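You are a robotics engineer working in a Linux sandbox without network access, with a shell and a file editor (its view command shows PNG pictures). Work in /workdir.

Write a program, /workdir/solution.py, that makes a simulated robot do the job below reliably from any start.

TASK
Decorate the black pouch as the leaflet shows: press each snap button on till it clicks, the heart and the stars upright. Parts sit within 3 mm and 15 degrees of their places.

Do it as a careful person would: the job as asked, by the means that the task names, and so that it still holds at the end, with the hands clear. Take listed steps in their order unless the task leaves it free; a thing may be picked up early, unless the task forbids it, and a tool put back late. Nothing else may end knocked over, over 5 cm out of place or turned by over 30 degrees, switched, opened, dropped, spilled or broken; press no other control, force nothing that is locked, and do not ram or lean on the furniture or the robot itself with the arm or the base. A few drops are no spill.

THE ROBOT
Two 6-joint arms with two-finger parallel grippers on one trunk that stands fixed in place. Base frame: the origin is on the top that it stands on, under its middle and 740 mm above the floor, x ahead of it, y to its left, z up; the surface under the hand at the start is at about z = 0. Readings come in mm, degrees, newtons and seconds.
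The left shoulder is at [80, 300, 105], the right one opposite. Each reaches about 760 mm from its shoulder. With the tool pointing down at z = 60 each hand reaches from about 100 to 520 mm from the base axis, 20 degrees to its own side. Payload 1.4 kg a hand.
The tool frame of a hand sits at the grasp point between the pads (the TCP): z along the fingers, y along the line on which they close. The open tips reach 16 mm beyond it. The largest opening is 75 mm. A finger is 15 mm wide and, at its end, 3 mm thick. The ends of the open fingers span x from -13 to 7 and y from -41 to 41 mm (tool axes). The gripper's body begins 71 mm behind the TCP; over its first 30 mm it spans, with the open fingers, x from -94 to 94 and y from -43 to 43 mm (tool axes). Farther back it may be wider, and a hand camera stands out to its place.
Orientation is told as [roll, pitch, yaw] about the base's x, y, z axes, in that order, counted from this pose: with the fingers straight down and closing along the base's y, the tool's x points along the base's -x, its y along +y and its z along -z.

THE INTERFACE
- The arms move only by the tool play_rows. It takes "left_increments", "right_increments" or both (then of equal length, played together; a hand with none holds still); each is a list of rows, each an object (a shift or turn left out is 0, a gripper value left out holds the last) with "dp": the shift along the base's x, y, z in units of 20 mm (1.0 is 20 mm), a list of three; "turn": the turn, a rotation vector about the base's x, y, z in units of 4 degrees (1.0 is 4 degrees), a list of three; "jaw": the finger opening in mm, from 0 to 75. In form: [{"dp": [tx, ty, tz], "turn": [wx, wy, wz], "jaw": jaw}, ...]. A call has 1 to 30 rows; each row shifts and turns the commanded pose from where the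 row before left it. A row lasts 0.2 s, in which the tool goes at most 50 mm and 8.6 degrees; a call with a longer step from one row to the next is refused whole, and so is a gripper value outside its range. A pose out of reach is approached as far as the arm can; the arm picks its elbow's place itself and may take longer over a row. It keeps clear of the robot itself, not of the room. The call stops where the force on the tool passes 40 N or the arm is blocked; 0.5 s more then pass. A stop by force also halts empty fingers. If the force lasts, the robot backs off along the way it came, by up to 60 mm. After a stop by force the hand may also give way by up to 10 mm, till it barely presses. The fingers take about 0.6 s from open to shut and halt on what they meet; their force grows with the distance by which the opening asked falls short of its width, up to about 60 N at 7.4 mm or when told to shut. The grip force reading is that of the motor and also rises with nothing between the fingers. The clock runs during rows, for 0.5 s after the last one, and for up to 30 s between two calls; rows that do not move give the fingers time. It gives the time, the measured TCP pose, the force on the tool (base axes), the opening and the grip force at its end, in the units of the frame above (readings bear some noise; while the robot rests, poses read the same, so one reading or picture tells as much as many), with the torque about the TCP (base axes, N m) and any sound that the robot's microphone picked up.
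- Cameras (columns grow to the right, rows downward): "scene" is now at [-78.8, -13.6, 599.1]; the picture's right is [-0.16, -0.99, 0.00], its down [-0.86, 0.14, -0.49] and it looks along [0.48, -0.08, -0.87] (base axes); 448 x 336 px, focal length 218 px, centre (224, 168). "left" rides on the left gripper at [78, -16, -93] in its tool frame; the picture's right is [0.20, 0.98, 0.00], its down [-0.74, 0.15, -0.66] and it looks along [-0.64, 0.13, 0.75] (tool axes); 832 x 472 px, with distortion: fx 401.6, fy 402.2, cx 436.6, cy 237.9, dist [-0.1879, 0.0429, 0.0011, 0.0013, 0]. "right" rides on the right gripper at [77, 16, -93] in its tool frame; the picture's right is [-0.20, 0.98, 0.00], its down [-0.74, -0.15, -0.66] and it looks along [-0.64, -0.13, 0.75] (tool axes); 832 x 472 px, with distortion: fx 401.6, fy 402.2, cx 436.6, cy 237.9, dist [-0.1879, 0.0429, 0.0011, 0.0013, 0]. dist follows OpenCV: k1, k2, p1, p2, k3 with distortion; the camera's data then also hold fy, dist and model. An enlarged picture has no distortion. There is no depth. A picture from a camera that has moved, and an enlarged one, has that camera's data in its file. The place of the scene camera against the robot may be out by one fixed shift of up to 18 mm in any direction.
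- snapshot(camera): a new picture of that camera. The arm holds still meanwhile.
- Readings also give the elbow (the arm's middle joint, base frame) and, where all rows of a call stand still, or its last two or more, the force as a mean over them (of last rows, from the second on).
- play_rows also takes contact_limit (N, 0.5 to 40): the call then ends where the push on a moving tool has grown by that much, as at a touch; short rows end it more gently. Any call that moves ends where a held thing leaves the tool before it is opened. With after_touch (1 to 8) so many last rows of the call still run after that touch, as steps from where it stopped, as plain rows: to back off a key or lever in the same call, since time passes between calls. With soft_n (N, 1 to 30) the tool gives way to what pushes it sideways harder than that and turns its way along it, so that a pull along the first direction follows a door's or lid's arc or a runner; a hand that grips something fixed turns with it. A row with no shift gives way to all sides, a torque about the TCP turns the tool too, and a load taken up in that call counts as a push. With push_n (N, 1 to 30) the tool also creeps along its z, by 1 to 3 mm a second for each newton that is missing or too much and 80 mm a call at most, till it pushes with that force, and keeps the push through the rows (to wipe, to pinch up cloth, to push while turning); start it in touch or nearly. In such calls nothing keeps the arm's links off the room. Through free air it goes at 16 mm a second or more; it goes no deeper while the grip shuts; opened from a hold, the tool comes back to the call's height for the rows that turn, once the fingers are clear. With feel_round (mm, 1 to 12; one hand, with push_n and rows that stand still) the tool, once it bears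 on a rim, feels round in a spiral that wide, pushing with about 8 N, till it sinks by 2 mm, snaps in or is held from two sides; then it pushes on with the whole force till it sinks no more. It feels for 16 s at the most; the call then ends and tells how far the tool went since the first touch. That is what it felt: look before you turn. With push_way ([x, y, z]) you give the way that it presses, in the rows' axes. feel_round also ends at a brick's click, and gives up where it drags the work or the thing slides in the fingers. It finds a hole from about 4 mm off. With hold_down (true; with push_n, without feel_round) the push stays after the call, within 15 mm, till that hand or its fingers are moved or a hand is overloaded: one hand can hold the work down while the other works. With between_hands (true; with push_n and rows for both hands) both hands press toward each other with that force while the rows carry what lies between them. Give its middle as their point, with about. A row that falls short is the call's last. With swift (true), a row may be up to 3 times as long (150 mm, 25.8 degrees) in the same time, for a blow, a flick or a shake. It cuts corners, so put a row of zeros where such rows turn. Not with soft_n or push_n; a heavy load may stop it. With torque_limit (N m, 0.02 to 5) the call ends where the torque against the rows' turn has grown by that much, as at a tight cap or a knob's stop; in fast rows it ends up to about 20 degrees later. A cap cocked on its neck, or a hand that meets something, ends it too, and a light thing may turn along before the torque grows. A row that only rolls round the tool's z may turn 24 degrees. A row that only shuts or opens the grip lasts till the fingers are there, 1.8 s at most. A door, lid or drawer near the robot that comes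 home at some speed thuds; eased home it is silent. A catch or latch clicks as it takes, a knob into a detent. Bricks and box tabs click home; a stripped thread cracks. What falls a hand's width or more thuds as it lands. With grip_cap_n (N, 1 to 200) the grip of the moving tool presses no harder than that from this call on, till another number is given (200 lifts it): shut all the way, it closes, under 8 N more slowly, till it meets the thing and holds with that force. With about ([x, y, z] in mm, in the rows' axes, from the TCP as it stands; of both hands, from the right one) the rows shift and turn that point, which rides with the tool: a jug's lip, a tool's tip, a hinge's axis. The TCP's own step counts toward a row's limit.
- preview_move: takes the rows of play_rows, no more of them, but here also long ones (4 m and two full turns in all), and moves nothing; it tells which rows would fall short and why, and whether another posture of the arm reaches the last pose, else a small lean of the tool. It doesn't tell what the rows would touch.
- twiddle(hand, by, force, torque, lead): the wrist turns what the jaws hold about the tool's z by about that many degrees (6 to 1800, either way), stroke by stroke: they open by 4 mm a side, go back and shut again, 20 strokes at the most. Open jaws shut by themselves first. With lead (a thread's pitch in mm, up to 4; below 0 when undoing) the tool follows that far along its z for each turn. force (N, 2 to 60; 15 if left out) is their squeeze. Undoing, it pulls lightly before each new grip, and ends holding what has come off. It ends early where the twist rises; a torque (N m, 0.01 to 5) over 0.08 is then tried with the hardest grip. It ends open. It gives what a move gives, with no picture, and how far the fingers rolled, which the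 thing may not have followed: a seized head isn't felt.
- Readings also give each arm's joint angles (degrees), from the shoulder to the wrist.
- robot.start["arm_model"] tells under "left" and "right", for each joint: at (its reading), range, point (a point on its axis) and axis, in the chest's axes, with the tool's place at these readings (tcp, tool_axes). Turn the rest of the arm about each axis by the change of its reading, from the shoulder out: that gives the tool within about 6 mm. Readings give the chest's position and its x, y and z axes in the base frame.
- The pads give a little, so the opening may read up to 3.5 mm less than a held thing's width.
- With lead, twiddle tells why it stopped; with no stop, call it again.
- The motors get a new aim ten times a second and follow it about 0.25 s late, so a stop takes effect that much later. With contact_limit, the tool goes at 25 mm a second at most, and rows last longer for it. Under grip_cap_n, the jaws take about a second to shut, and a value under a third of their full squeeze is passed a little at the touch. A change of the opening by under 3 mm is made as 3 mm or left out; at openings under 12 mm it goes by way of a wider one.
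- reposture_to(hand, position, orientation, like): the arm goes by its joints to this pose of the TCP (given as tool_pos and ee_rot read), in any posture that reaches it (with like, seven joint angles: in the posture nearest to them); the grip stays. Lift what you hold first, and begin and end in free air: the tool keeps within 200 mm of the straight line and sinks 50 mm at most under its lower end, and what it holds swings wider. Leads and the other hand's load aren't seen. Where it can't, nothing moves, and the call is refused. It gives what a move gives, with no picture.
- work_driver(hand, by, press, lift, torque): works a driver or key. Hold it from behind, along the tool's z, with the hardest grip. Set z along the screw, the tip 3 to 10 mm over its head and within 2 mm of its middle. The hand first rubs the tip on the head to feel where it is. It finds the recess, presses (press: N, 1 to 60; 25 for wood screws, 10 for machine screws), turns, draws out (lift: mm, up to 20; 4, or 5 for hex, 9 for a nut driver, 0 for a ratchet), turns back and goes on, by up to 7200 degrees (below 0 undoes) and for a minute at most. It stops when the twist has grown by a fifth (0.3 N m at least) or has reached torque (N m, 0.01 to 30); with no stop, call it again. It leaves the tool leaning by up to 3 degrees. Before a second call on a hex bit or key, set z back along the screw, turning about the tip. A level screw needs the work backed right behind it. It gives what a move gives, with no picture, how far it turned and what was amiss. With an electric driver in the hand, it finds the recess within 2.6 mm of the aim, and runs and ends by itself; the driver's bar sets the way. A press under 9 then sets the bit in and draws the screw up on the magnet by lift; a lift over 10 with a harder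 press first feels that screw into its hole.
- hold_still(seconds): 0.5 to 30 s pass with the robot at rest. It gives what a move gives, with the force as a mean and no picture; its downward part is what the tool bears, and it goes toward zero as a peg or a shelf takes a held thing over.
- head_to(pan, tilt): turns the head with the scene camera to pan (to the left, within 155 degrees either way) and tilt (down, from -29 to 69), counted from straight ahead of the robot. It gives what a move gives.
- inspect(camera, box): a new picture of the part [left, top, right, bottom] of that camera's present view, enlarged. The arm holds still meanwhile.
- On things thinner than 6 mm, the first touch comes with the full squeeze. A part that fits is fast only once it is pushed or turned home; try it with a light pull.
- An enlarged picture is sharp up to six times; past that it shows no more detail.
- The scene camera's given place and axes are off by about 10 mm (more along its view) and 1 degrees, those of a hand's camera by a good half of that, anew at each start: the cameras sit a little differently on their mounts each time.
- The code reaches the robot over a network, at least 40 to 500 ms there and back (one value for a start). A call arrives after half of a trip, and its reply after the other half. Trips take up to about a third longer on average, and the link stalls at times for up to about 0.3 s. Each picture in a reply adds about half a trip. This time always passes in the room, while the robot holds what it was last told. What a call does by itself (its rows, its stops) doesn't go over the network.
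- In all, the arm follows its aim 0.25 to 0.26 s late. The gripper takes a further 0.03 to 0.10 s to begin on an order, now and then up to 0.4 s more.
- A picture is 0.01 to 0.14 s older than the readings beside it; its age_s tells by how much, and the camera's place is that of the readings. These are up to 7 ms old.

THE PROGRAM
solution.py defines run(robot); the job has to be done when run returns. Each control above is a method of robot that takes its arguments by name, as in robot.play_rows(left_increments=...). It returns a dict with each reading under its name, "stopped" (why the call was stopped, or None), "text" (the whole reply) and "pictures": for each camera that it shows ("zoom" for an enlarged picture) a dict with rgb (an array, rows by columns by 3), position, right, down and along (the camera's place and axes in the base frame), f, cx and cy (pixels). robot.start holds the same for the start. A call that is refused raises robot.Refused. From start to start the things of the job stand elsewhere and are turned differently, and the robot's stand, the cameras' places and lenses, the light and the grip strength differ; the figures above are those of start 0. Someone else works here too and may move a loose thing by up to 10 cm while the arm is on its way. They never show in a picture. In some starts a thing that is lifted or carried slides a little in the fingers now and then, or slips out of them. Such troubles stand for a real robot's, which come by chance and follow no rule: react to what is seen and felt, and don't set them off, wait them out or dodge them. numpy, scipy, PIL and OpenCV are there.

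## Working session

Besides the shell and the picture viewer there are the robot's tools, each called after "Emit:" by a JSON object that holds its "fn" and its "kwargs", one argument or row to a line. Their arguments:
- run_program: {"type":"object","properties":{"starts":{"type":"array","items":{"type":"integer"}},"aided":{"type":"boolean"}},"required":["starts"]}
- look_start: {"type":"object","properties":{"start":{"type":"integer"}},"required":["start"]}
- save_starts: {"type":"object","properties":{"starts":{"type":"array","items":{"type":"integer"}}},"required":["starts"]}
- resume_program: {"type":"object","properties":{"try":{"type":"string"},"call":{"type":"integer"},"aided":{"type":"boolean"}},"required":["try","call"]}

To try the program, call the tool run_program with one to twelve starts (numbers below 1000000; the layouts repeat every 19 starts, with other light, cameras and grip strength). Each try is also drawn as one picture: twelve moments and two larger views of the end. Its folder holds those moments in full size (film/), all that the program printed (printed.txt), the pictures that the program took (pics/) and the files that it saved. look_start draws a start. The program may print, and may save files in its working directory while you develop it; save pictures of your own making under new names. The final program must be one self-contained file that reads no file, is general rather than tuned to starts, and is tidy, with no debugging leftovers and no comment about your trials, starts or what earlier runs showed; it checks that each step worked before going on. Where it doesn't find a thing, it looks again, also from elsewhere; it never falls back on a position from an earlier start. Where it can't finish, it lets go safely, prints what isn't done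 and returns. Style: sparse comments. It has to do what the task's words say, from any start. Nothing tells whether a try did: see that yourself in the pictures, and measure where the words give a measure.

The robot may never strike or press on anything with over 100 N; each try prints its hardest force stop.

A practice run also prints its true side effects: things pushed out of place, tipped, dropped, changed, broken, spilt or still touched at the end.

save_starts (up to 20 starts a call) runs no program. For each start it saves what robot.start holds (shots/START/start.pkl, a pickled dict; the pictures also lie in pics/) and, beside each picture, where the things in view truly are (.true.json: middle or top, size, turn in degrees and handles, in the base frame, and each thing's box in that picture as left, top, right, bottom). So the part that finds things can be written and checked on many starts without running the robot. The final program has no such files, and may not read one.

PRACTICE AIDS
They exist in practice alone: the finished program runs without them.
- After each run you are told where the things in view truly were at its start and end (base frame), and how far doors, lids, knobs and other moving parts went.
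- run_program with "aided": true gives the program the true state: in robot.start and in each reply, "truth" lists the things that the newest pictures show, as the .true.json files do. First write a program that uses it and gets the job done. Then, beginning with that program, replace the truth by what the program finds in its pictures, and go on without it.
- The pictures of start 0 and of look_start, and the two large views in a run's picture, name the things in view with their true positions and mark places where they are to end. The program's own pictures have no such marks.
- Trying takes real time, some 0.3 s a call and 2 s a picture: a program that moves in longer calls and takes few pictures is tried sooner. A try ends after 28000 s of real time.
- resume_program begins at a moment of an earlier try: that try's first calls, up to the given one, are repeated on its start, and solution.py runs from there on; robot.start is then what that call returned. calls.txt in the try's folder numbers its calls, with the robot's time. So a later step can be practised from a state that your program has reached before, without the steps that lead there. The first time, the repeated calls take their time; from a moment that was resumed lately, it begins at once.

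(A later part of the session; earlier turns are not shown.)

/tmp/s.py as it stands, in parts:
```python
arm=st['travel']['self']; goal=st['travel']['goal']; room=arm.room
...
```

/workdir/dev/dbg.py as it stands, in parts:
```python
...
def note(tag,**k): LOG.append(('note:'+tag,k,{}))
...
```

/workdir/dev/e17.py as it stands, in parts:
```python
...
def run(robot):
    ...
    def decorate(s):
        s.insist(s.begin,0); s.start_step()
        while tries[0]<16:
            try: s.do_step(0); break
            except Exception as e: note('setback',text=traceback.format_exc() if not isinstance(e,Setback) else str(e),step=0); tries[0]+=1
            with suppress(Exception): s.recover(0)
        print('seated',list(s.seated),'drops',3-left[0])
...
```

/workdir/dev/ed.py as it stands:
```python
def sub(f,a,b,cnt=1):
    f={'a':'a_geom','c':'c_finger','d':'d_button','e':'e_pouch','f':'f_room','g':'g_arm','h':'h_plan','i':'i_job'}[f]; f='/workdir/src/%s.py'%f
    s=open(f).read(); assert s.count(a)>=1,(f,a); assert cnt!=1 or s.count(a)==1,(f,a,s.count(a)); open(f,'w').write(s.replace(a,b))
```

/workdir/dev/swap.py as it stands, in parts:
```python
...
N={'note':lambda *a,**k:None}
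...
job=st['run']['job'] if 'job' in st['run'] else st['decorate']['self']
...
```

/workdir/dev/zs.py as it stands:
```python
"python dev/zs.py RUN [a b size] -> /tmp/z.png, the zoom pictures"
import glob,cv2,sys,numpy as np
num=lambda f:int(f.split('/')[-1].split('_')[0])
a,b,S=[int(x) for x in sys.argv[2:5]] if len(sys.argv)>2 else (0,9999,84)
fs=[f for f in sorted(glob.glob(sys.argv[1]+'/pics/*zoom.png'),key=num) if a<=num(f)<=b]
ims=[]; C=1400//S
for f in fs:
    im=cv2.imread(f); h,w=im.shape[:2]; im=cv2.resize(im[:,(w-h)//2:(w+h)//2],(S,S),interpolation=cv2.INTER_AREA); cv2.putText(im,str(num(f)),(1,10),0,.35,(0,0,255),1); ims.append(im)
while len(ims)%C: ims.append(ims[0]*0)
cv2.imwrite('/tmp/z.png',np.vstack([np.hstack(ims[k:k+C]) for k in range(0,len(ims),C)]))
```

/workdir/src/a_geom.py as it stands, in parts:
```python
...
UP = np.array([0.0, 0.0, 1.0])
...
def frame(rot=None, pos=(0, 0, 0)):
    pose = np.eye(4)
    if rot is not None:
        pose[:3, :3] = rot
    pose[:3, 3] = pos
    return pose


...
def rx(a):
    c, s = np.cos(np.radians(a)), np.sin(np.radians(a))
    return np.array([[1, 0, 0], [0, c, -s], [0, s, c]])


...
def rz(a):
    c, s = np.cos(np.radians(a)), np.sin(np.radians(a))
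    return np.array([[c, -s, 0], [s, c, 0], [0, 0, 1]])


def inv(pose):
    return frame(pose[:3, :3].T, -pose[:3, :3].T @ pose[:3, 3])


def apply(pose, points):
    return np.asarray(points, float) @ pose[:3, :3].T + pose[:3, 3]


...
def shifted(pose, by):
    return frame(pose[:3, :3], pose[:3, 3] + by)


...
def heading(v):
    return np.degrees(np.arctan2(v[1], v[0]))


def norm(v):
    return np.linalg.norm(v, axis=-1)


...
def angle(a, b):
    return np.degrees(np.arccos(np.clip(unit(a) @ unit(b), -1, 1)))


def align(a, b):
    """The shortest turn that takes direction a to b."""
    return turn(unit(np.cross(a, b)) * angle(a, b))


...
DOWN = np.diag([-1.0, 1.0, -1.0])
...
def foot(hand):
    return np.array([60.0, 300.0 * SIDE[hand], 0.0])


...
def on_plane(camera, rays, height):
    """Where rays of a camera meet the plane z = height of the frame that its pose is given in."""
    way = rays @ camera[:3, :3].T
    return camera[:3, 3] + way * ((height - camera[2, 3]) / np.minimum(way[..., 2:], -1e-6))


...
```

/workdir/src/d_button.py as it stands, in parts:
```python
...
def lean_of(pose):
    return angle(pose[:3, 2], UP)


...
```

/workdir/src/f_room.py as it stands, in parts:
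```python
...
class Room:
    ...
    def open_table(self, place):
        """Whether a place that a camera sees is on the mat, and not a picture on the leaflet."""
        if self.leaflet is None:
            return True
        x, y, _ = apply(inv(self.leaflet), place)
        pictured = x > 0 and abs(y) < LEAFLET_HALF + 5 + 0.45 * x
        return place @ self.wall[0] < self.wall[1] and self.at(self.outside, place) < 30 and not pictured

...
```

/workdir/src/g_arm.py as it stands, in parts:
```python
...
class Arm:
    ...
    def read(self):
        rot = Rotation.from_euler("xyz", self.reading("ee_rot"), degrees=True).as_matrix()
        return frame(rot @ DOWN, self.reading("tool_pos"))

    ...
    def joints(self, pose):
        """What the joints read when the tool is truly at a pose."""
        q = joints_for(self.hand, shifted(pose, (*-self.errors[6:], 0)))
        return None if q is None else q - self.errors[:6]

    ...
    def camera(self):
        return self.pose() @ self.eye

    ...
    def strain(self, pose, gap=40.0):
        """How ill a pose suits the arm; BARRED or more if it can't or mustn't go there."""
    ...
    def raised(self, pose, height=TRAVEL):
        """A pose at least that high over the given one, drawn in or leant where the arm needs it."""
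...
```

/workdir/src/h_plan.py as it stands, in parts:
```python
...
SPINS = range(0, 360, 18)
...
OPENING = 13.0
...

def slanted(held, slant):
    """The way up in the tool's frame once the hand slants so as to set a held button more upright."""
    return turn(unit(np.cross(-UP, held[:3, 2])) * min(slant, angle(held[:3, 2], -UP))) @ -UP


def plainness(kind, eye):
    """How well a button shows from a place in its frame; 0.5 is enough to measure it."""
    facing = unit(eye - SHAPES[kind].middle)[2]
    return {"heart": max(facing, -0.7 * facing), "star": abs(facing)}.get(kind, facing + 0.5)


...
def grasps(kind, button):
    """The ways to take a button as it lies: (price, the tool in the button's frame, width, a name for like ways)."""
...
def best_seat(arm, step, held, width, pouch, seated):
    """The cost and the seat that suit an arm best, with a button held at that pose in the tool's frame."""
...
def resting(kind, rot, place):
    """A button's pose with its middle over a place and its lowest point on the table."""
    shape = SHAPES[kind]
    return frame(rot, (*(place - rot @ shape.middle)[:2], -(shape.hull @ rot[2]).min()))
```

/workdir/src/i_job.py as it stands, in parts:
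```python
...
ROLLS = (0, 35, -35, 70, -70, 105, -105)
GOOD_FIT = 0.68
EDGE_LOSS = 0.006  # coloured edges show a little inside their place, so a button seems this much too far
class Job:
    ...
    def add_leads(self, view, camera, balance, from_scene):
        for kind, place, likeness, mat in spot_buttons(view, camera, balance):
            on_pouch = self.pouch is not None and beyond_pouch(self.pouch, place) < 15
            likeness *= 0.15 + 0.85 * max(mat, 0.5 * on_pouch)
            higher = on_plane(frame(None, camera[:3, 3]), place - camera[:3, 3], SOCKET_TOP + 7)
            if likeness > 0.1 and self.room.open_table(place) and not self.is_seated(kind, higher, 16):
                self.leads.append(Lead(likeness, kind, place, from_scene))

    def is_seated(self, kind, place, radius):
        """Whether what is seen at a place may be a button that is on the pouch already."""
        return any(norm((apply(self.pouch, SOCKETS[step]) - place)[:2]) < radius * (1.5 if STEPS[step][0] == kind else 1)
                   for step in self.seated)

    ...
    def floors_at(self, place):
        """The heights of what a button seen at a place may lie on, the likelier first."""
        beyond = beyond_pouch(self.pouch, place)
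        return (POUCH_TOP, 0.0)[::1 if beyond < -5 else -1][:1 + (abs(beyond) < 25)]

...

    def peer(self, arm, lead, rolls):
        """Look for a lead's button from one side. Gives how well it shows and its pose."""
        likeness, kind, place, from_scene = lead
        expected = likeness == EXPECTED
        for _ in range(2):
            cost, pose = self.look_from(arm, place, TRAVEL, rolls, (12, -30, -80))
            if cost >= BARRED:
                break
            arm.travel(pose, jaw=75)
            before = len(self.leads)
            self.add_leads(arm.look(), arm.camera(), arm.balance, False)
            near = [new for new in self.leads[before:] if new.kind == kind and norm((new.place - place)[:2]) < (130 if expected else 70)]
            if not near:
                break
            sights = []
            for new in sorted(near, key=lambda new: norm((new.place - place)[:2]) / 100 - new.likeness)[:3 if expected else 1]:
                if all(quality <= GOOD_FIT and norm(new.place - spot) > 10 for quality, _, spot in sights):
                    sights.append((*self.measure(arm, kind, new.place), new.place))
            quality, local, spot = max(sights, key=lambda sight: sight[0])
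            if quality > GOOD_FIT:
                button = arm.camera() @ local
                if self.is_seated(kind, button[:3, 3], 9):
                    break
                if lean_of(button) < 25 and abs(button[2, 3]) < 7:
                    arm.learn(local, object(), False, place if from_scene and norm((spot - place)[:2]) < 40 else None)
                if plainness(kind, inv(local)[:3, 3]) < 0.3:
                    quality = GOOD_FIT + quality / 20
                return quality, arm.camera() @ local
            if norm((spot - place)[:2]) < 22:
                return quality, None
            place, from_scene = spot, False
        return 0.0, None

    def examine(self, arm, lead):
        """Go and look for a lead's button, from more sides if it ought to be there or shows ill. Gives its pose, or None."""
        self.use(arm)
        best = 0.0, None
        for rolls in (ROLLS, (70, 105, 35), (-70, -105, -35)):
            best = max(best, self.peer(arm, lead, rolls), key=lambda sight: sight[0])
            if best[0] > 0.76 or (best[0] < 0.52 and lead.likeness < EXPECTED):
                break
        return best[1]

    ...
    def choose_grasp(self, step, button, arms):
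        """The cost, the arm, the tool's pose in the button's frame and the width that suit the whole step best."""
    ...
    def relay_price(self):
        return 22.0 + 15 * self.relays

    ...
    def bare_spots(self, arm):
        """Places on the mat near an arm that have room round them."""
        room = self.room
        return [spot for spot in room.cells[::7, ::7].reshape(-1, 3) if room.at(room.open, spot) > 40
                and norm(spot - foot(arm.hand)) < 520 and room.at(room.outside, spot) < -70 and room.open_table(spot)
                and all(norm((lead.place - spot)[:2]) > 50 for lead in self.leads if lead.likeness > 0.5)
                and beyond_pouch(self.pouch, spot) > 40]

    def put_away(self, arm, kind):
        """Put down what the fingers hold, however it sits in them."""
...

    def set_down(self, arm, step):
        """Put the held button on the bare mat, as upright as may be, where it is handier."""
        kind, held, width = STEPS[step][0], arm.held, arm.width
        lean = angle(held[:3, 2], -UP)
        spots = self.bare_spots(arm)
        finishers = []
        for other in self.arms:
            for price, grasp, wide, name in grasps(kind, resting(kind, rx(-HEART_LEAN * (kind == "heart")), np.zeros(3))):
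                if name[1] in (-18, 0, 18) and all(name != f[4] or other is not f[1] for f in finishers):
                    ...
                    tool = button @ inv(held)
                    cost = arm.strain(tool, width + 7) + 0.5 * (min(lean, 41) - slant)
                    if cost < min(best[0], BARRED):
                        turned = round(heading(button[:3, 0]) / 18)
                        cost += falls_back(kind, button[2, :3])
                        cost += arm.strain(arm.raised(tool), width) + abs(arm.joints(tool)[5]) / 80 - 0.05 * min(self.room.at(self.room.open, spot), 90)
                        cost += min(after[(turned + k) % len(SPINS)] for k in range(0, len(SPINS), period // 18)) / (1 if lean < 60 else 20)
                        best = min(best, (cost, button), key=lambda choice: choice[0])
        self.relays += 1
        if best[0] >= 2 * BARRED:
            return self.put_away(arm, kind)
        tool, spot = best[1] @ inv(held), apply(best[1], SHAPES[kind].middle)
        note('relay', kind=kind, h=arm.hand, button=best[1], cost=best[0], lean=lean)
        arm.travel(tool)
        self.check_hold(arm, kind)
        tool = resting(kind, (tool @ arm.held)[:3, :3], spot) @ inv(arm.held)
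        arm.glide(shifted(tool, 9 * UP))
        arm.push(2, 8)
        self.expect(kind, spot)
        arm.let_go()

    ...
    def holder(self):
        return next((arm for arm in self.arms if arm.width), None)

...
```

```bash
cd /workdir && python dev/zs.py runs/046_start1 78 330 140 && python dev/rep.py runs/046_start1 78 260 measure,fit,setback,grasp | cut -c1-120
```

```text
81 measure l heart 0.49 ('[302 84.2 10.2]', 165)
82 measure l heart 0.0 False
83 measure l heart 0.58 ('[350.2 73.4 -5.7]', 169)
86 measure l heart 0.41 ('[372.5 86 0.4]', 174)
87 measure l heart 0.0 False
88 measure l heart 0.48 ('[371.2 87 3.4]', 170)
91 measure l heart 0.39 ('[281.9 40.7 35.7]', 178)
92 measure l heart 0.47 ('[265.1 186.5 36.4]', 179)
93 measure l heart 0.55 ('[345.9 79.4 0.8]', 169)
96 measure l heart 0.48 ('[372.6 96.1 47.4]', 178)
97 measure l heart 0.0 False
98 measure l heart 0.0 False
101 measure l heart 0.47 ('[242.4 139.9 45.8]', 180)
102 measure l heart 0.0 False
103 measure l heart 0.59 ('[244.5 16.6 25.7]', 173)
106 measure l heart 0.76 ('[203.4 3.4 5.8]', 94)
106 grasp r 47.7 tilt 76 q [63 29 93 73 14 110]
112 measure r heart 0.59 ('[223.4 18.7 -28.2]', 81)
113 measure r heart 0.57 ('[250.6 3.1 16]', 171)
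116 measure r heart 0.7 ('[209.9 12.7 2.9]', 92)
119 measure r heart 0.55 ('[249.8 13 15.3]', 171)
120 measure r heart 0.5 ('[214.3 9.1 1]', 95)
123 measure r heart 0.49 ('[258.7 3.9 0.8]', 168)
124 measure r heart 0.51 ('[263 5.9 -6.9]', 170)
124 grasp r 103.0 tilt 68 q [57 16 113 49 26 109]
127 fit 0.41 d [-8.3 5.1 -8.1] [8.5 1.2 -5.5] at [-7.2 5.7 22.2] gap 38.0
127 setback 0 the heart button doesn't lie as it did
132 measure r heart 0.57 ('[222.8 18.4 -28.7]', 81)
133 measure r heart 0.59 ('[242.7 8.5 26.4]', 164)
136 measure r heart 0.55 ('[259.5 6.4 4.4]', 168)
137 measure r heart 0.66 ('[210.7 8.8 -4.7]', 88)
140 measure r heart 0.72 ('[207.7 6.1 3.9]', 92)
143 measure r heart 0.57 ('[251 2.7 16.3]', 170)
144 measure r heart 0.51 ('[274.5 16.2 -30.5]', 178)
147 measure r heart 0.56 ('[257.3 4.1 -1.1]', 172)
148 measure r heart 0.51 ('[264.9 7.3 -12.1]', 166)
148 grasp r 120.8 tilt 92 q [70 3 131 27 1 93]
156 measure r heart 0.56 ('[250.1 11.6 14.9]', 169)
157 measure r heart 0.63 ('[210.1 14 -15.8]', 84)
160 measure r heart 0.85 ('[222.6 3.3 -3.3]', 84)
163 measure r heart 0.58 ('[252.8 3.1 14.7]', 170)
164 measure r heart 0.45 ('[203 9.1 8.9]', 99)
167 measure r heart 0.58 ('[259.9 3.3 -0.3]', 169)
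168 measure r heart 0.48 ('[196.9 4.1 18]', 91)
168 grasp l 98.6 tilt 48 q [-68 -1 139 11 22 50]
178 measure r heart 0.6 ('[252.2 2.6 14.6]', 169)
179 measure r heart 0.53 ('[235.7 18.5 -29.5]', 80)
180 measure r heart 0.5 ('[331.7 -21.7 -8.8]', 174)
183 measure r heart 0.61 ('[222.4 11.7 -19.9]', 87)
184 measure r heart 0.54 ('[223 14.9 -8.9]', 87)
187 measure r heart 0.65 ('[241.4 2 4.7]', 90)
188 measure r heart 0.64 ('[241.5 2.2 3.8]', 90)
191 measure r heart 0.85 ('[241.7 4.5 7.2]', 82)
194 measure r heart 0.44 ('[289.8 -26.1 9.7]', 177)
195 measure r heart 0.45 ('[225.4 10.2 -2]', 93)
195 grasp r 107.8 tilt 68 q [63 34 84 72 -18 -71]
198 fit 0.55 d [-6.8 8.5 -21.6] [1.2 -23.9 3.8] at [-5.2 8.3 14.1] gap 38.0
198 setback 0 the heart button doesn't lie as it did
206 measure l heart 0.54 ('[253.4 6.2 3.8]', 177)
207 measure l heart 0.55 ('[248.4 -0.8 6.6]', 174)
210 measure l heart 0.59 ('[251.2 8.7 13.4]', 167)
211 measure l heart 0.48 ('[238.9 4.1 42.5]', 175)
214 measure l heart 0.77 ('[238.1 -6.2 -1.3]', 93)
214 grasp l 102.4 tilt 60 q [-71 19 112 42 33 65]
218 fit 0.31 d [1.9 3.5 -25.4] [-26.3 -10.8 -9.5] at [2.8 0.8 5.5] gap 38.0
218 setback 0 the heart button doesn't lie as it did
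223 measure l heart 0.55 ('[257.8 6.6 2.2]', 170)
224 measure l heart 0.59 ('[254.5 7.2 3.9]', 176)
227 measure l heart 0.57 ('[251.3 9 12.2]', 168)
228 measure l heart 0.51 ('[257.2 6.3 4]', 178)
231 measure l heart 0.71 ('[214.6 -0.2 -1.5]', 87)
231 grasp r 59.0 tilt 76 q [65 28 96 70 6 112]
237 measure r heart 0.57 ('[254.8 4.9 14.8]', 169)
238 measure r heart 0.62 ('[230.6 16.4 -26.4]', 82)
239 measure r heart 0.53 ('[318.9 -20.5 2.2]', 169)
242 measure r heart 0.69 ('[239.2 -3.3 4.9]', 87)
245 measure r heart 0.55 ('[254 3.5 12.8]', 170)
246 measure r heart 0.51 ('[265.7 7.8 -8.8]', 176)
249 measure r heart 0.52 ('[256.5 13.9 2.6]', 167)
250 measure r heart 0.5 ('[262.8 5 -5.8]', 173)
250 grasp r 163.3 tilt 88 q [66 1 133 24 4 96]
253 fit 0.69 d [-2.2 -1.3 -7.3] [-9 -7.8 2.3] at [-1.9 0 27.6] gap 38.0
256 fit 0.51 d [8.9 2.9 -15.6] [17.1 -10.8 -1.2] at [11 3.7 -2.4] gap 38.0
256 setback 0 the heart button doesn't lie as it did
```

View /tmp/z.png

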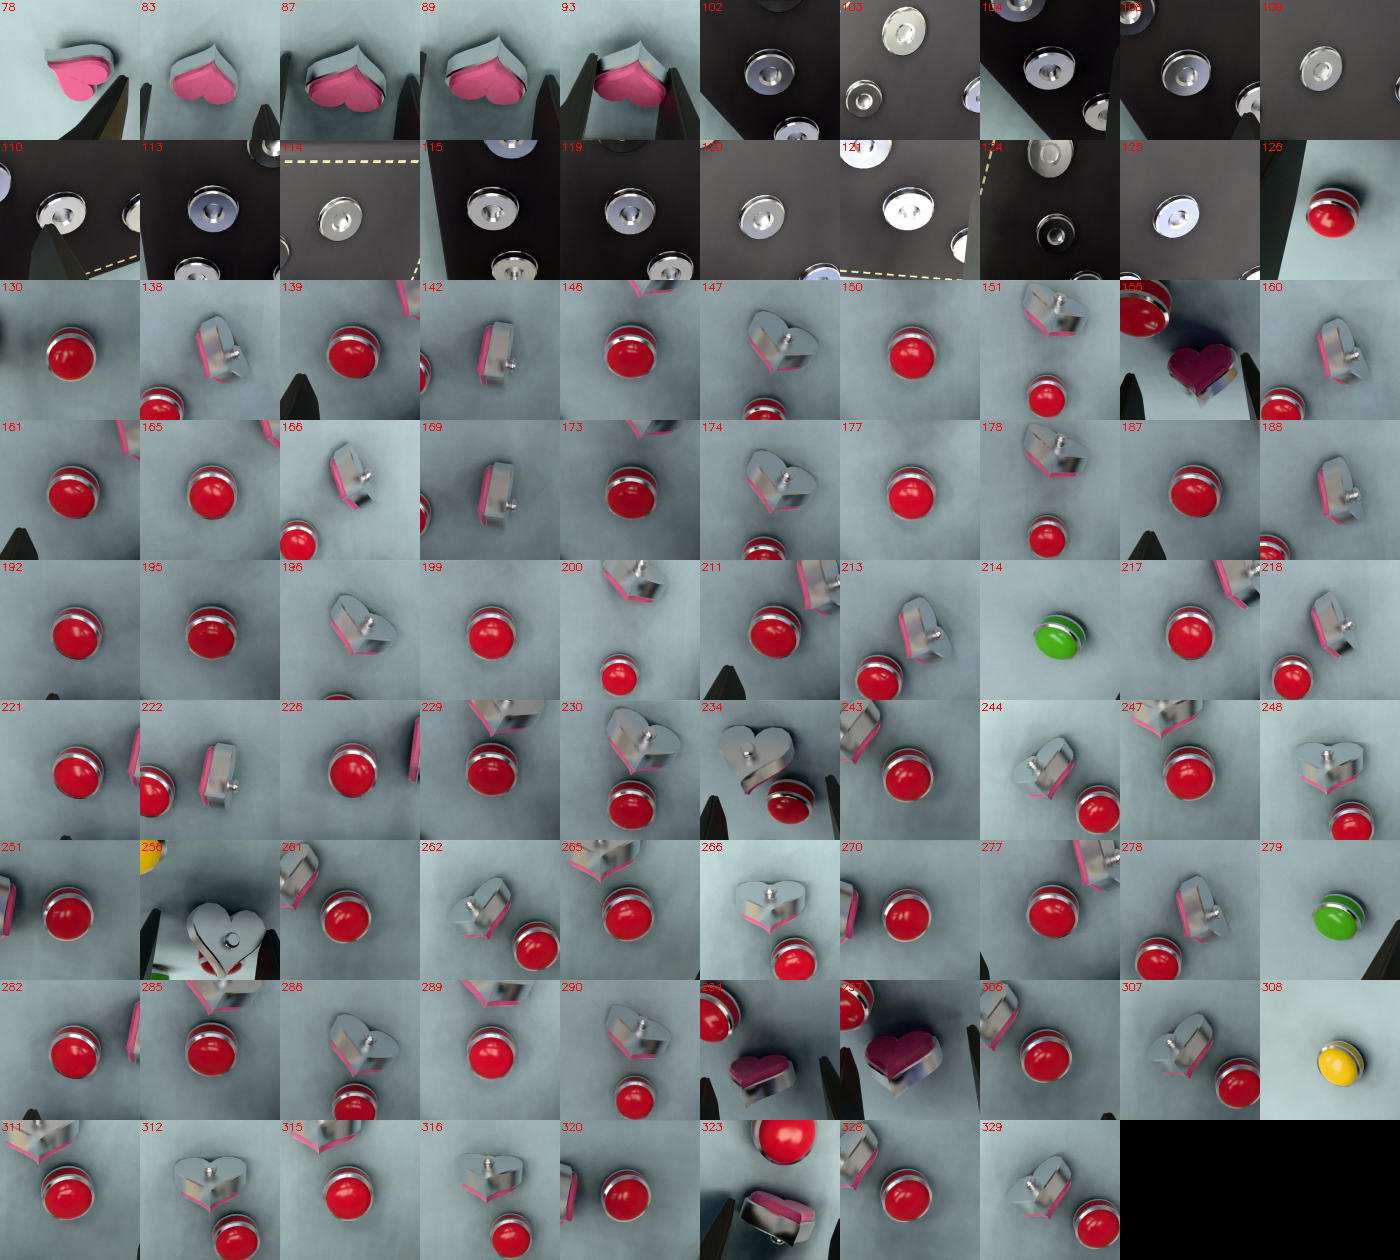

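```bash
cd /workdir && grep -n -A8 "def falls_back" src_bak11/h_plan.py; diff src_bak11/i_job.py src/i_job.py; grep -n "import" src/a_geom.py; grep -n -A3 "JOINT_RANGE =" src/a_geom.py; cat dev/ed.py
```

```text
29:def falls_back(lean):
30-    """A cost for letting go of a button so far over that it falls on its face."""
31-    return 3.0 * np.clip(lean - 99, 0, 25)
32-
33-
34-def plainness(kind, eye):
35-    """How well a button shows from a place in its frame; 0.5 is enough to measure it."""
36-    facing = unit(eye - SHAPES[kind].middle)[2]
37-    return {"heart": max(facing, -0.7 * facing), "star": abs(facing)}.get(kind, facing + 0.5)
38,40c38,40
<     def choose_home(self, arm, azimuths):
<         """A place out of the way, as early in the list as the wall allows."""
<         for azimuth in azimuths:
---
>     def choose_home(self, arm):
>         """A place as far out of the way as the wall allows."""
>         for azimuth in (130, 110, 90, 70, 50, 20, 0, -15) if self.room.wall else ():
46a47,53
>     def park(self, arm):
>         arm.rise()
>         if arm.home is None or arm.route(arm.standing(arm.home))[1] >= BARRED:
>             arm.home = self.choose_home(arm)
>         arm.travel(arm.standing(arm.home))
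>         self.note_arms()
> 
50c57
<             self.active.travel(self.active.standing(self.active.home))
---
>             self.park(self.active)
103,105c110
<             arm.home = self.choose_home(arm, (130, 110, 90, 70, 50, 20, 0, -15) if self.room.wall else ())
<             arm.travel(arm.standing(arm.home))
<             self.note_arms()
---
>             self.park(arm)
118c123
<         views = [self.scene(pan, tilt, 2.0) for pan, tilt in ((55, 46), (0, 62), (-55, 46))]
---
>         views = [self.scene(pan, tilt, 2.0) for pan, tilt in ((55, 46), (-55, 46), (0, 62))]
213,214c218,221
<     def floor_at(self, place):
<         return 14.0 * (beyond_pouch(self.pouch, place) < 0)
---
>     def floors_at(self, place):
>         """The heights of what a button seen at a place may lie on, the likelier first."""
>         beyond = beyond_pouch(self.pouch, place)
>         return (POUCH_TOP, 0.0)[::1 if beyond < -5 else -1][:1 + (abs(beyond) < 25)]
234c241
<         for doubt, mask, shape, tipped in trials:
---
>         for (doubt, mask, shape, tipped), floor in product(trials, self.floors_at(place)):
238c245
<                 pose, quality = measure_button(view, image, mask, shape, camera, self.floor_at(place), tipped)
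---
>                 pose, quality = measure_button(view, image, mask, shape, camera, floor, tipped)
357c364,366
<         if (self.room.at(self.room.wide_open, [middle + 18 * way, middle - 24 * way]) < (20, 8)).any():
---
>         if beyond_pouch(self.pouch, middle) > 0 and min(beyond_pouch(self.pouch, middle + np.outer((-24, 4), way))) < 10:
>             tip[2] = POUCH_TOP + 4.5
>         elif (self.room.at(self.room.wide_open, [middle + 18 * way, middle - 24 * way]) < (8, 8)).any():
391c400,401
<                     cost += squeeze(self.room.at(self.room.wide_open, apply(tool, fingertips(width + OPENING))).min(), 14)
---
>                     tips = apply(tool, fingertips(width + OPENING))
>                     cost += squeeze(self.room.at(self.room.wide_open, tips).min(), 14) + squeeze(beyond_pouch(self.pouch, tips).min(), 7, 50)
397,399c407,411
<                     lean = angle(grasp[:3, 2], -UP)
<                     direct = best_seat(arm, step, inv(grasp), width, self.pouch, self.seated)[0] if lean < 30 else np.inf
<                     onward[arm, name] = min(direct, self.relay_price() + 0.3 * max(0, lean - 30) + falls_back(lean - 41))
---
>                     held, lean = inv(grasp), angle(grasp[:3, 2], -UP)
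>                     direct = best_seat(arm, step, held, width, self.pouch, self.seated)[0] if lean < 30 else np.inf
>                     # The hand can slant farther toward its camera than toward its fingers' roots.
>                     up = grasp[:3, :3] @ slanted(held, 46 if held[0, 2] < 0 else 33)
>                     onward[arm, name] = min(direct, self.relay_price() + 0.3 * max(0, lean - 30) + falls_back(kind, up))
540c552
<             for slant in {min(lean, most) for most in (25, 33, 41)}:
---
>             for slant in {min(lean, most) for most in (25, 33, 41, 46)}:
542c554
<                     rot = rz(spin) @ DOWN @ align(turn(unit(np.cross(-UP, held[:3, 2])) * slant) @ -UP, -UP)
---
>                     rot = rz(spin) @ DOWN @ align(slanted(held, slant), -UP)
548c560
<                         cost += falls_back(lean - slant)
---
>                         cost += falls_back(kind, button[2, :3])
696c708
<             if self.relays > 7:
---
>             if self.relays > 9:
728c740
<         for _ in range(12):
---
>         for _ in range(20):
732a745
>                 print(f"Setback: {reason}.")
2:from collections import namedtuple
3:from contextlib import suppress
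4:from itertools import product
6:import cv2
7:import numpy as np
8:from scipy import ndimage
9:from scipy.optimize import least_squares
10:from scipy.spatial.transform import Rotation
def sub(f,a,b,cnt=1):
    f={'a':'a_geom','c':'c_finger','d':'d_button','e':'e_pouch','f':'f_room','g':'g_arm','h':'h_plan','i':'i_job'}[f]; f='/workdir/src/%s.py'%f
    s=open(f).read(); assert s.count(a)>=1,(f,a); assert cnt!=1 or s.count(a)==1,(f,a,s.count(a)); open(f,'w').write(s.replace(a,b))
```

```bash
cd /workdir && cat > /tmp/p1.py <<'E'
exec(open('dev/ed.py').read())
s=open('src/h_plan.py').read()
a=s.index('def falls_back'); b=s.index('def slanted')
s=s[:a]+'''def rest_lean(kind, up):
    """How far over a button comes to lie when let go with that way in its frame up; None if that is open."""
    lean = angle(up, UP)
    if lean < 62:
        return HEART_LEAN * (kind == "heart")
    if kind == "heart":
        # On its edge, the heart stands only on both lobes, and only if it needn't rock far.
        return 97 if lean > 88 and up[1] < -0.93 else 180
    return None


def falls_back(kind, up):
    """A cost for letting go of a button, with that way in its frame up, so that it may fall on its face."""
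    rest = rest_lean(kind, up)
    return 70 if rest == 180 else min(70, 3 * max(0, angle(up, UP) - 99) + 10 * (rest == 97))


'''+s[b:]
a=s.index('def plainness')
s=s[:a]+'''def righting_cost(kind, grasp):
    """A cost for setting a button upright from a grasp; the hand can slant farthest toward its camera."""
    up = grasp[:3, :3] @ slanted(inv(grasp), 46 if grasp[2, 0] < 0 else 35)
    return 0.3 * max(0, angle(grasp[:3, 2], -UP) - 30) + falls_back(kind, up)


'''+s[a:]
open('src/h_plan.py','w').write(s)
sub('i','''                    held, lean = inv(grasp), angle(grasp[:3, 2], -UP)
                    direct = best_seat(arm, step, held, width, self.pouch, self.seated)[0] if lean < 30 else np.inf
                    # The hand can slant farther toward its camera than toward its fingers' roots.
                    up = grasp[:3, :3] @ slanted(held, 46 if held[0, 2] < 0 else 33)
                    onward[arm, name] = min(direct, self.relay_price() + 0.3 * max(0, lean - 30) + falls_back(kind, up))
''','''                    upright = angle(grasp[:3, 2], -UP) < 30
                    direct = best_seat(arm, step, inv(grasp), width, self.pouch, self.seated)[0] if upright else np.inf
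                    onward[arm, name] = min(direct, self.relay_price() + righting_cost(kind, grasp))
''')
s=open('src/i_job.py').read()
a=s.index('    def set_down'); b=s.index('        self.relays += 1')
s=s[:a]+'''    def next_grasps(self, arm, step, rest):
        """The best ways to go on with a button that lies so far over, as extra cost, arm, grasp and width."""
        kind, ways = STEPS[step][0], {}
        for price, grasp, width, name in grasps(kind, resting(kind, rx(-rest), np.zeros(3))):
            if rest > 35:
                ways[len(ways)] = price + righting_cost(kind, grasp), arm, grasp, width
            for other in self.arms if rest < 35 and name[1] in (-18, 0, 18) else ():
                if (other, name) not in ways:
                    ways[other, name] = price + best_seat(other, step, inv(grasp), width, self.pouch, self.seated)[0], other, grasp, width
        ways = sorted(ways.values(), key=lambda way: way[0])[:1 if rest < 35 else 8]
        return [(price - ways[0][0], *way) for price, *way in ways]

    def choose_release(self, arm, step):
        """The cost and the pose for letting go of the held button, as upright as may be and handy for the next grasp."""
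        kind, held, width = STEPS[step][0], arm.held, arm.width
        lean, ways = angle(held[:3, 2], -UP), cache(lambda rest: self.next_grasps(arm, step, rest))
        users = arm, ways(rest_lean(kind, UP))[0][1] if lean < 100 else arm
        spots = sorted(self.bare_spots(arm), key=lambda spot: max(abs(norm(spot - foot(user.hand)) - 300) for user in users)
                       - 0.7 * min(self.room.at(self.room.open, spot), 110))[:14]

        @cache
        def after(k, spin, rest):
            costs = [BARRED if rest < 35 else 45]
            for price, other, grasp, wide in ways(rest):
                tool = resting(kind, rz(spin) @ rx(-rest), spots[k]) @ grasp
                if other.joints(tool) is not None:
                    costs.append(price + other.strain(tool, wide + OPENING) + abs(other.joints(tool)[5]) / 50)
            return min(costs)

        best = 3 * BARRED, None
        slants = {min(lean, most) for most in (25, 33, 37, 41, 46, 0 if lean > 120 else 25)}
        for (k, spot), slant, spin in product(enumerate(spots), slants, SPINS):
            button = resting(kind, rz(spin) @ DOWN @ align(slanted(held, slant), -UP) @ held[:3, :3], spot)
            tool, rest = button @ inv(held), rest_lean(kind, button[2, :3])
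            cost = arm.strain(tool, width + 7)
            if cost >= BARRED:
                continue
            cost += falls_back(kind, button[2, :3]) + 0.5 * (min(lean, 41) - slant) * (rest != 180)
            if cost < best[0] + 5:
                cost += arm.strain(arm.raised(tool), width) + abs(arm.joints(tool)[5]) / 80 - 0.05 * min(self.room.at(self.room.open, spot), 90)
                if rest is not None:
                    turned = 18 * round(heading(button[:3, 0]) / 18)
                    cost += min(after(k, (turned + like) % 360, rest) for like in range(0, 360, SHAPES[kind].period or 18))
                best = min(best, (cost, button), key=lambda choice: choice[0])
        return best

    def set_down(self, arm, step):
        """Put the held button on the bare mat, to be taken anew."""
        kind, held = STEPS[step][0], arm.held
        cost, button = self.choose_release(arm, step)
'''+s[b:]
open('src/i_job.py','w').write(s)
sub('i','''        if best[0] >= 2 * BARRED:
            return self.put_away(arm, kind)
        tool, spot = best[1] @ inv(held), apply(best[1], SHAPES[kind].middle)
        note('relay', kind=kind, h=arm.hand, button=best[1], cost=best[0], lean=lean)
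''','''        if cost >= 2 * BARRED:
            return self.put_away(arm, kind)
        tool, spot = button @ inv(held), apply(button, SHAPES[kind].middle)
        note('relay', kind=kind, h=arm.hand, button=button, cost=cost, lean=angle(held[:3, 2], -UP))
''')
sub('a','from itertools import product','from functools import cache\nfrom itertools import product')
# looks
sub('i','''    def peer(self, arm, lead, rolls):''','''    def peer(self, arm, lead, rolls, backs):''')
sub('i','''TRAVEL, rolls, (12, -30, -80))''','''TRAVEL, rolls, backs)''')
sub('i','''        for rolls in (ROLLS, (70, 105, 35), (-70, -105, -35)):
            best = max(best, self.peer(arm, lead, rolls), key=lambda sight: sight[0])''','''        for rolls, backs in SIDES:
            best = max(best, self.peer(arm, lead, rolls, backs), key=lambda sight: sight[0])''')
sub('i','''GOOD_FIT = 0.68''','''SIDES = [(ROLLS, (12, -30, -80))] + [(rolls, (-45, -80, 12)) for rolls in ((95, 110), (-95, -110), (0, 35, -35))]
GOOD_FIT = 0.68''')
sub('i','''[:3 if expected else 1]''','''[:4 if expected else 1]''')
sub('i','''            if likeness > 0.1 and self.room.open_table(place) and not self.is_seated(kind, higher, 16):
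''','''            if on_pouch and likeness < 0.25 and norm((apply(self.pouch, SOCKETS) - higher)[:, :2]).min() < 10:
                continue
            if likeness > 0.1 and self.room.open_table(place) and not self.is_seated(kind, higher, 16):
''')
E
python /tmp/p1.py; python -V; sed -n 1,14p src/a_geom.py; grep -n "def slanted" -A4 src/h_plan.py; grep -n "def align" -A6 src/a_geom.py;  grep -n "JOINT_RANGE" src/a_geom.py; cat dev/replay.py; cat dev/swap.py
```

```text
Python 3.13.15
"""Press the ten snap buttons on to the pouch, in the leaflet's order."""
from collections import namedtuple
from contextlib import suppress
from functools import cache
from itertools import product

import cv2
import numpy as np
from scipy import ndimage
from scipy.optimize import least_squares
from scipy.spatial.transform import Rotation

UP = np.array([0.0, 0.0, 1.0])
SIDE = {"left": 1, "right": -1}
47:def slanted(held, slant):
48-    """The way up in the tool's frame once the hand slants so as to set a held button more upright."""
49-    return turn(unit(np.cross(-UP, held[:3, 2])) * min(slant, angle(held[:3, 2], -UP))) @ -UP
50-
51-
90:def align(a, b):
91-    """The shortest turn that takes direction a to b."""
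92-    return turn(unit(np.cross(a, b)) * angle(a, b))
93-
94-
95-def circle(n):
96-    a = np.arange(n) * 2 * np.pi / n
"replay a run offline with its own solution.py; on the n-th call or a Setback matching text, drop into a snippet"
import sys,pickle
run,snippet=sys.argv[1],sys.argv[2]
src=open(run+'/solution.py').read()
G={'__name__':'x'}; exec(compile(src,run+'/solution.py','exec'),G)
L=[e for e in pickle.load(open(run+'/log.pkl','rb')) if not e[0].startswith('note')]
class Done(BaseException): pass
class Fake:
    Refused=type('Refused',(Exception,),{}); start=L[0][2]; n=0
    def __getattr__(s,name):
        def f(**k):
            Fake.n+=1
            if Fake.n>=len(L) or Fake.n==G.get('STOP_AT'): hook(); raise Done()
            assert L[Fake.n][0]==name,(Fake.n,name,L[Fake.n][0])
            if 'refused' in L[Fake.n][2]: raise Fake.Refused(L[Fake.n][2]['refused'])
            return dict(L[Fake.n][2])
        return f
def hook():
    f=sys._getframe(1); st={}
    while f:
        st.setdefault(f.f_code.co_name,f.f_locals); f=f.f_back
    print(Fake.n,list(st)); G['st']=st; G['L']=L; G['TROUBLES']=(G['Setback'],); exec(open(snippet).read() if snippet.endswith('.py') else snippet,G)
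G['dump']=lambda:None
when=sys.argv[3]
if when.isdigit(): G['STOP_AT']=int(when)
else:
    def init(s,*a):
        Exception.__init__(s,*a)
        if when in str(a[0]) and Fake.n>=int(sys.argv[4] if len(sys.argv)>4 else 0): hook(); raise Done()
    G['Setback'].__init__=init
try: G['run'](Fake())
except Done: pass
import glob as _g,time
N={'note':lambda *a,**k:None}
for _f in sorted(_g.glob('src/[a-w]_*.py')): exec(open(_f).read(),N)
job=st['run']['job'] if 'job' in st['run'] else st['decorate']['self']
job.__class__=N['Job']; job.room.__class__=N['Room']
job.room.__dict__.setdefault("outside",np.zeros(job.room.mat.shape))
for a in job.arms: a.__class__=N['Arm']; a.__dict__.setdefault('setbacks',0); a.__dict__.setdefault('balks',[])
```

```bash
cd /workdir && cat > /tmp/p2.py <<'E'
exec(open('dev/ed.py').read())
sub('i','''            higher = on_plane(frame(None, camera[:3, 3]), place - camera[:3, 3], SOCKET_TOP + 7)
            if on_pouch and likeness < 0.25 and norm((apply(self.pouch, SOCKETS) - higher)[:, :2]).min() < 10:
                continue
            if likeness > 0.1 and self.room.open_table(place) and not self.is_seated(kind, higher, 16):
''','''            high, higher = (on_plane(frame(None, camera[:3, 3]), place - camera[:3, 3], SOCKET_TOP + z) for z in (0, 7))
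            socket = on_pouch and likeness < 0.25 and norm((apply(self.pouch, SOCKETS) - high)[:, :2]).min() < 9
            if likeness > 0.1 and self.room.open_table(place) and not socket and not self.is_seated(kind, higher, 16):
''')
sub('i','''                if plainness(kind, inv(local)[:3, 3]) < 0.3:
                    quality = GOOD_FIT + quality / 20
                return quality, arm.camera() @ local
''','''                button = arm.camera() @ local
                if plainness(kind, inv(local)[:3, 3]) > 0.3:
                    return quality, button
                # Seen edge on, a button's size tells little of its distance.
                sight = (button - arm.camera())[:3, 3]
                sunk = self.floors_at(spot)[0] - apply(button, SHAPES[kind].hull)[:, 2].min()
                return GOOD_FIT + quality / 20, shifted(button, sight * sunk / sight[2])
''')
E
python /tmp/p2.py
cat > /tmp/s.py <<'E'
exec(open('dev/swap.py').read())
arm=job.holder(); t=time.time()
for rest in (97,180):
    print(rest,[(round(p,1),round(angle(g[:3,2],-UP)),round(g[2,0],2),w) for p,o,g,w in job.next_grasps(arm,0,rest)])
c,b=job.choose_release(arm,0); print('rel',round(angle(arm.held[:3,2],-UP)),arm.width,'cost',c,'lean',lean_of(b),b[:3,3].round(),N['rest_lean']('heart',b[2,:3]),arm.joints(b@inv(arm.held)).round(),time.time()-t)
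rest=N['rest_lean']('heart',b[2,:3]); nb=resting('heart',rz(heading(b[:3,0]))@rx(-rest),apply(b,HEART.middle))
job.tried=[];job.relays=0
c,a,g,w=job.choose_grasp(0,nb,job.arms); print('next',c,a.hand,angle(g[:3,2],-UP),w,N['righting_cost']('heart',g),a.joints(nb@g).round())
E
for c in "5 56" "5 84" "5 269" "9 241" "9 300" "0 106"; do set -- $c; python dev/replay.py runs/046_start$1 /tmp/s.py $2 2>&1 | tail -4; done
```

```text
97 [(np.float64(0.0), 76, np.float64(0.97), 27.2), (np.float64(0.0), 72, np.float64(0.95), 27.2), (np.float64(0.1), 80, np.float64(0.98), 27.2), (np.float64(0.2), 68, np.float64(0.93), 27.2), (np.float64(0.4), 84, np.float64(0.99), 27.2), (np.float64(0.5), 64, np.float64(0.9), 27.2), (np.float64(0.9), 88, np.float64(1.0), 27.2), (np.float64(1.0), 60, np.float64(0.87), 27.2)]
180 [(np.float64(0.0), 136, np.float64(-0.69), 27.2), (np.float64(0.9), 140, np.float64(-0.64), 27.2), (np.float64(1.8), 144, np.float64(-0.59), 27.2), (np.float64(11.7), 148, np.float64(-0.53), 27.2), (np.float64(19.3), 136, np.float64(0.69), 27.2), (np.float64(24.8), 152, np.float64(-0.47), 27.2), (np.float64(30.5), 140, np.float64(0.64), 27.2), (np.float64(38.1), 156, np.float64(-0.41), 27.2)]
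rel 144 23.8 cost 79.56523452702062 lean 106.72776210988351 [ 434. -278.   13.] 180 [-10.  25. 100.  55.  38.  97.] 2.4931464195251465
next 83.13978456605807 right 144.0 27.2 44.199999999999996 [-19.  26. 111.  41.  37. -96.]
97 [(np.float64(0.0), 76, np.float64(0.97), 27.2), (np.float64(0.0), 72, np.float64(0.95), 27.2), (np.float64(0.1), 80, np.float64(0.98), 27.2), (np.float64(0.2), 68, np.float64(0.93), 27.2), (np.float64(0.4), 84, np.float64(0.99), 27.2), (np.float64(0.5), 64, np.float64(0.9), 27.2), (np.float64(0.9), 88, np.float64(1.0), 27.2), (np.float64(1.0), 60, np.float64(0.87), 27.2)]
180 [(np.float64(0.0), 136, np.float64(-0.69), 27.2), (np.float64(0.9), 140, np.float64(-0.64), 27.2), (np.float64(1.8), 144, np.float64(-0.59), 27.2), (np.float64(11.7), 148, np.float64(-0.53), 27.2), (np.float64(19.3), 136, np.float64(0.69), 27.2), (np.float64(24.8), 152, np.float64(-0.47), 27.2), (np.float64(30.5), 140, np.float64(0.64), 27.2), (np.float64(38.1), 156, np.float64(-0.41), 27.2)]
rel 140 23.8 cost 77.27749256797414 lean 114.87863383497928 [ 433. -312.   13.] 180 [-22.  27. 104.  52.  26. -88.] 1.8342506885528564
next 87.3026034281922 right 148.0 27.2 54.4 [-21.  41.  85.  69.  31. -66.]
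97 [(np.float64(0.0), 76, np.float64(0.97), 27.2), (np.float64(0.0), 72, np.float64(0.95), 27.2), (np.float64(0.1), 80, np.float64(0.98), 27.2), (np.float64(0.2), 68, np.float64(0.93), 27.2), (np.float64(0.4), 84, np.float64(0.99), 27.2), (np.float64(0.5), 64, np.float64(0.9), 27.2), (np.float64(0.9), 88, np.float64(1.0), 27.2), (np.float64(1.0), 60, np.float64(0.87), 27.2)]
180 [(np.float64(0.0), 136, np.float64(-0.69), 27.2), (np.float64(0.9), 140, np.float64(-0.64), 27.2), (np.float64(1.8), 144, np.float64(-0.59), 27.2), (np.float64(11.7), 148, np.float64(-0.53), 27.2), (np.float64(19.3), 136, np.float64(0.69), 27.2), (np.float64(24.8), 152, np.float64(-0.47), 27.2), (np.float64(30.5), 140, np.float64(0.64), 27.2), (np.float64(38.1), 156, np.float64(-0.41), 27.2)]
rel 147 27.2 cost 21.009489628618407 lean 100.99856099988831 [ 399. -208.   15.] 97 [ -4.  19. 113.  46.  47.  90.] 1.304778814315796
next 59.09475430738863 right 84.0 27.2 16.2 [  12.   24.   99.   64.  -11. -109.]
97 [(np.float64(0.0), 76, np.float64(0.97), 27.2), (np.float64(0.0), 72, np.float64(0.95), 27.2), (np.float64(0.1), 80, np.float64(0.98), 27.2), (np.float64(0.2), 68, np.float64(0.93), 27.2), (np.float64(0.4), 84, np.float64(0.99), 27.2), (np.float64(0.5), 64, np.float64(0.9), 27.2), (np.float64(0.9), 88, np.float64(1.0), 27.2), (np.float64(1.0), 60, np.float64(0.87), 27.2)]
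180 [(np.float64(0.0), 136, np.float64(-0.69), 27.2), (np.float64(0.9), 140, np.float64(-0.64), 27.2), (np.float64(1.8), 144, np.float64(-0.59), 27.2), (np.float64(11.7), 148, np.float64(-0.53), 27.2), (np.float64(19.3), 136, np.float64(0.69), 27.2), (np.float64(24.8), 152, np.float64(-0.47), 27.2), (np.float64(30.5), 140, np.float64(0.64), 27.2), (np.float64(38.1), 156, np.float64(-0.41), 27.2)]
rel 137 23.8 cost 76.65904370217172 lean 111.59812636907729 [ 435. -333.   12.] 180 [  9.  31.  97.  58. -23.  78.] 2.142855167388916
next 86.84957175841762 right 144.0 27.2 44.199999999999996 [  9.  48.  75.  78. -29.  53.]
97 [(np.float64(0.0), 76, np.float64(0.97), 27.2), (np.float64(0.0), 72, np.float64(0.95), 27.2), (np.float64(0.1), 80, np.float64(0.98), 27.2), (np.float64(0.2), 68, np.float64(0.93), 27.2), (np.float64(0.4), 84, np.float64(0.99), 27.2), (np.float64(0.5), 64, np.float64(0.9), 27.2), (np.float64(0.9), 88, np.float64(1.0), 27.2), (np.float64(1.0), 60, np.float64(0.87), 27.2)]
180 [(np.float64(0.0), 136, np.float64(-0.69), 27.2), (np.float64(0.9), 140, np.float64(-0.64), 27.2), (np.float64(1.8), 144, np.float64(-0.59), 27.2), (np.float64(11.7), 148, np.float64(-0.53), 27.2), (np.float64(19.3), 136, np.float64(0.69), 27.2), (np.float64(24.8), 152, np.float64(-0.47), 27.2), (np.float64(30.5), 140, np.float64(0.64), 27.2), (np.float64(38.1), 156, np.float64(-0.41), 27.2)]
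rel 135 27.2 cost 26.043892044356838 lean 102.09384891211973 [ 303. -338.   15.] 97 [-2. 39. 91. 82. -8. 16.] 1.1346526145935059
next 44.47983410166324 right 76.0 27.2 13.799999999999999 [-16. -10. 138.  35.  13.  29.]
97 [(np.float64(0.0), 76, np.float64(0.97), 27.2), (np.float64(0.0), 72, np.float64(0.95), 27.2), (np.float64(0.1), 80, np.float64(0.98), 27.2), (np.float64(0.2), 68, np.float64(0.93), 27.2), (np.float64(0.4), 84, np.float64(0.99), 27.2), (np.float64(0.5), 64, np.float64(0.9), 27.2), (np.float64(0.9), 88, np.float64(1.0), 27.2), (np.float64(1.0), 60, np.float64(0.87), 27.2)]
180 [(np.float64(0.0), 136, np.float64(-0.69), 27.2), (np.float64(0.9), 140, np.float64(-0.64), 27.2), (np.float64(1.8), 144, np.float64(-0.59), 27.2), (np.float64(11.7), 148, np.float64(-0.53), 27.2), (np.float64(19.3), 136, np.float64(0.69), 27.2), (np.float64(24.8), 152, np.float64(-0.47), 27.2), (np.float64(30.5), 140, np.float64(0.64), 27.2), (np.float64(38.1), 156, np.float64(-0.41), 27.2)]
rel 84 27.2 cost 6.166010335385908 lean 59.141434423277104 [153.   3.   9.] 18.0 [-83.  40.  84.  78.  10. -23.] 0.8548941612243652
next 5.443015584528012 right 8.999999999999984 27.2 0.0 [76. 34. 86. 66.  1. -1.]
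```

```bash
cd /workdir && cat > /tmp/p3.py <<'E'
exec(open('dev/ed.py').read())
sub('i','''0.5 * (min(lean, 41) - slant) * (rest != 180)''','''0.5 * (slant if rest == 180 else min(lean, 41) - slant)''')
sub('h','''    rest = rest_lean(kind, up)
    return 70 if rest == 180 else min(70, 3 * max(0, angle(up, UP) - 99) + 10 * (rest == 97))
''','''    rest = rest_lean(kind, up)
    over = max(0, angle(up, UP) - (52 if rest == HEART_LEAN else 99))
    return 70 if rest == 180 else min(70, 3 * over + 10 * (rest == 97))
''')
E
python /tmp/p3.py; sed -i 's/tries\[0\]<16/tries[0]<10/' dev/e17.py; python dev/build.py e17
```

```text
undefined place in top
undefined rolls in top
2333 lines
```

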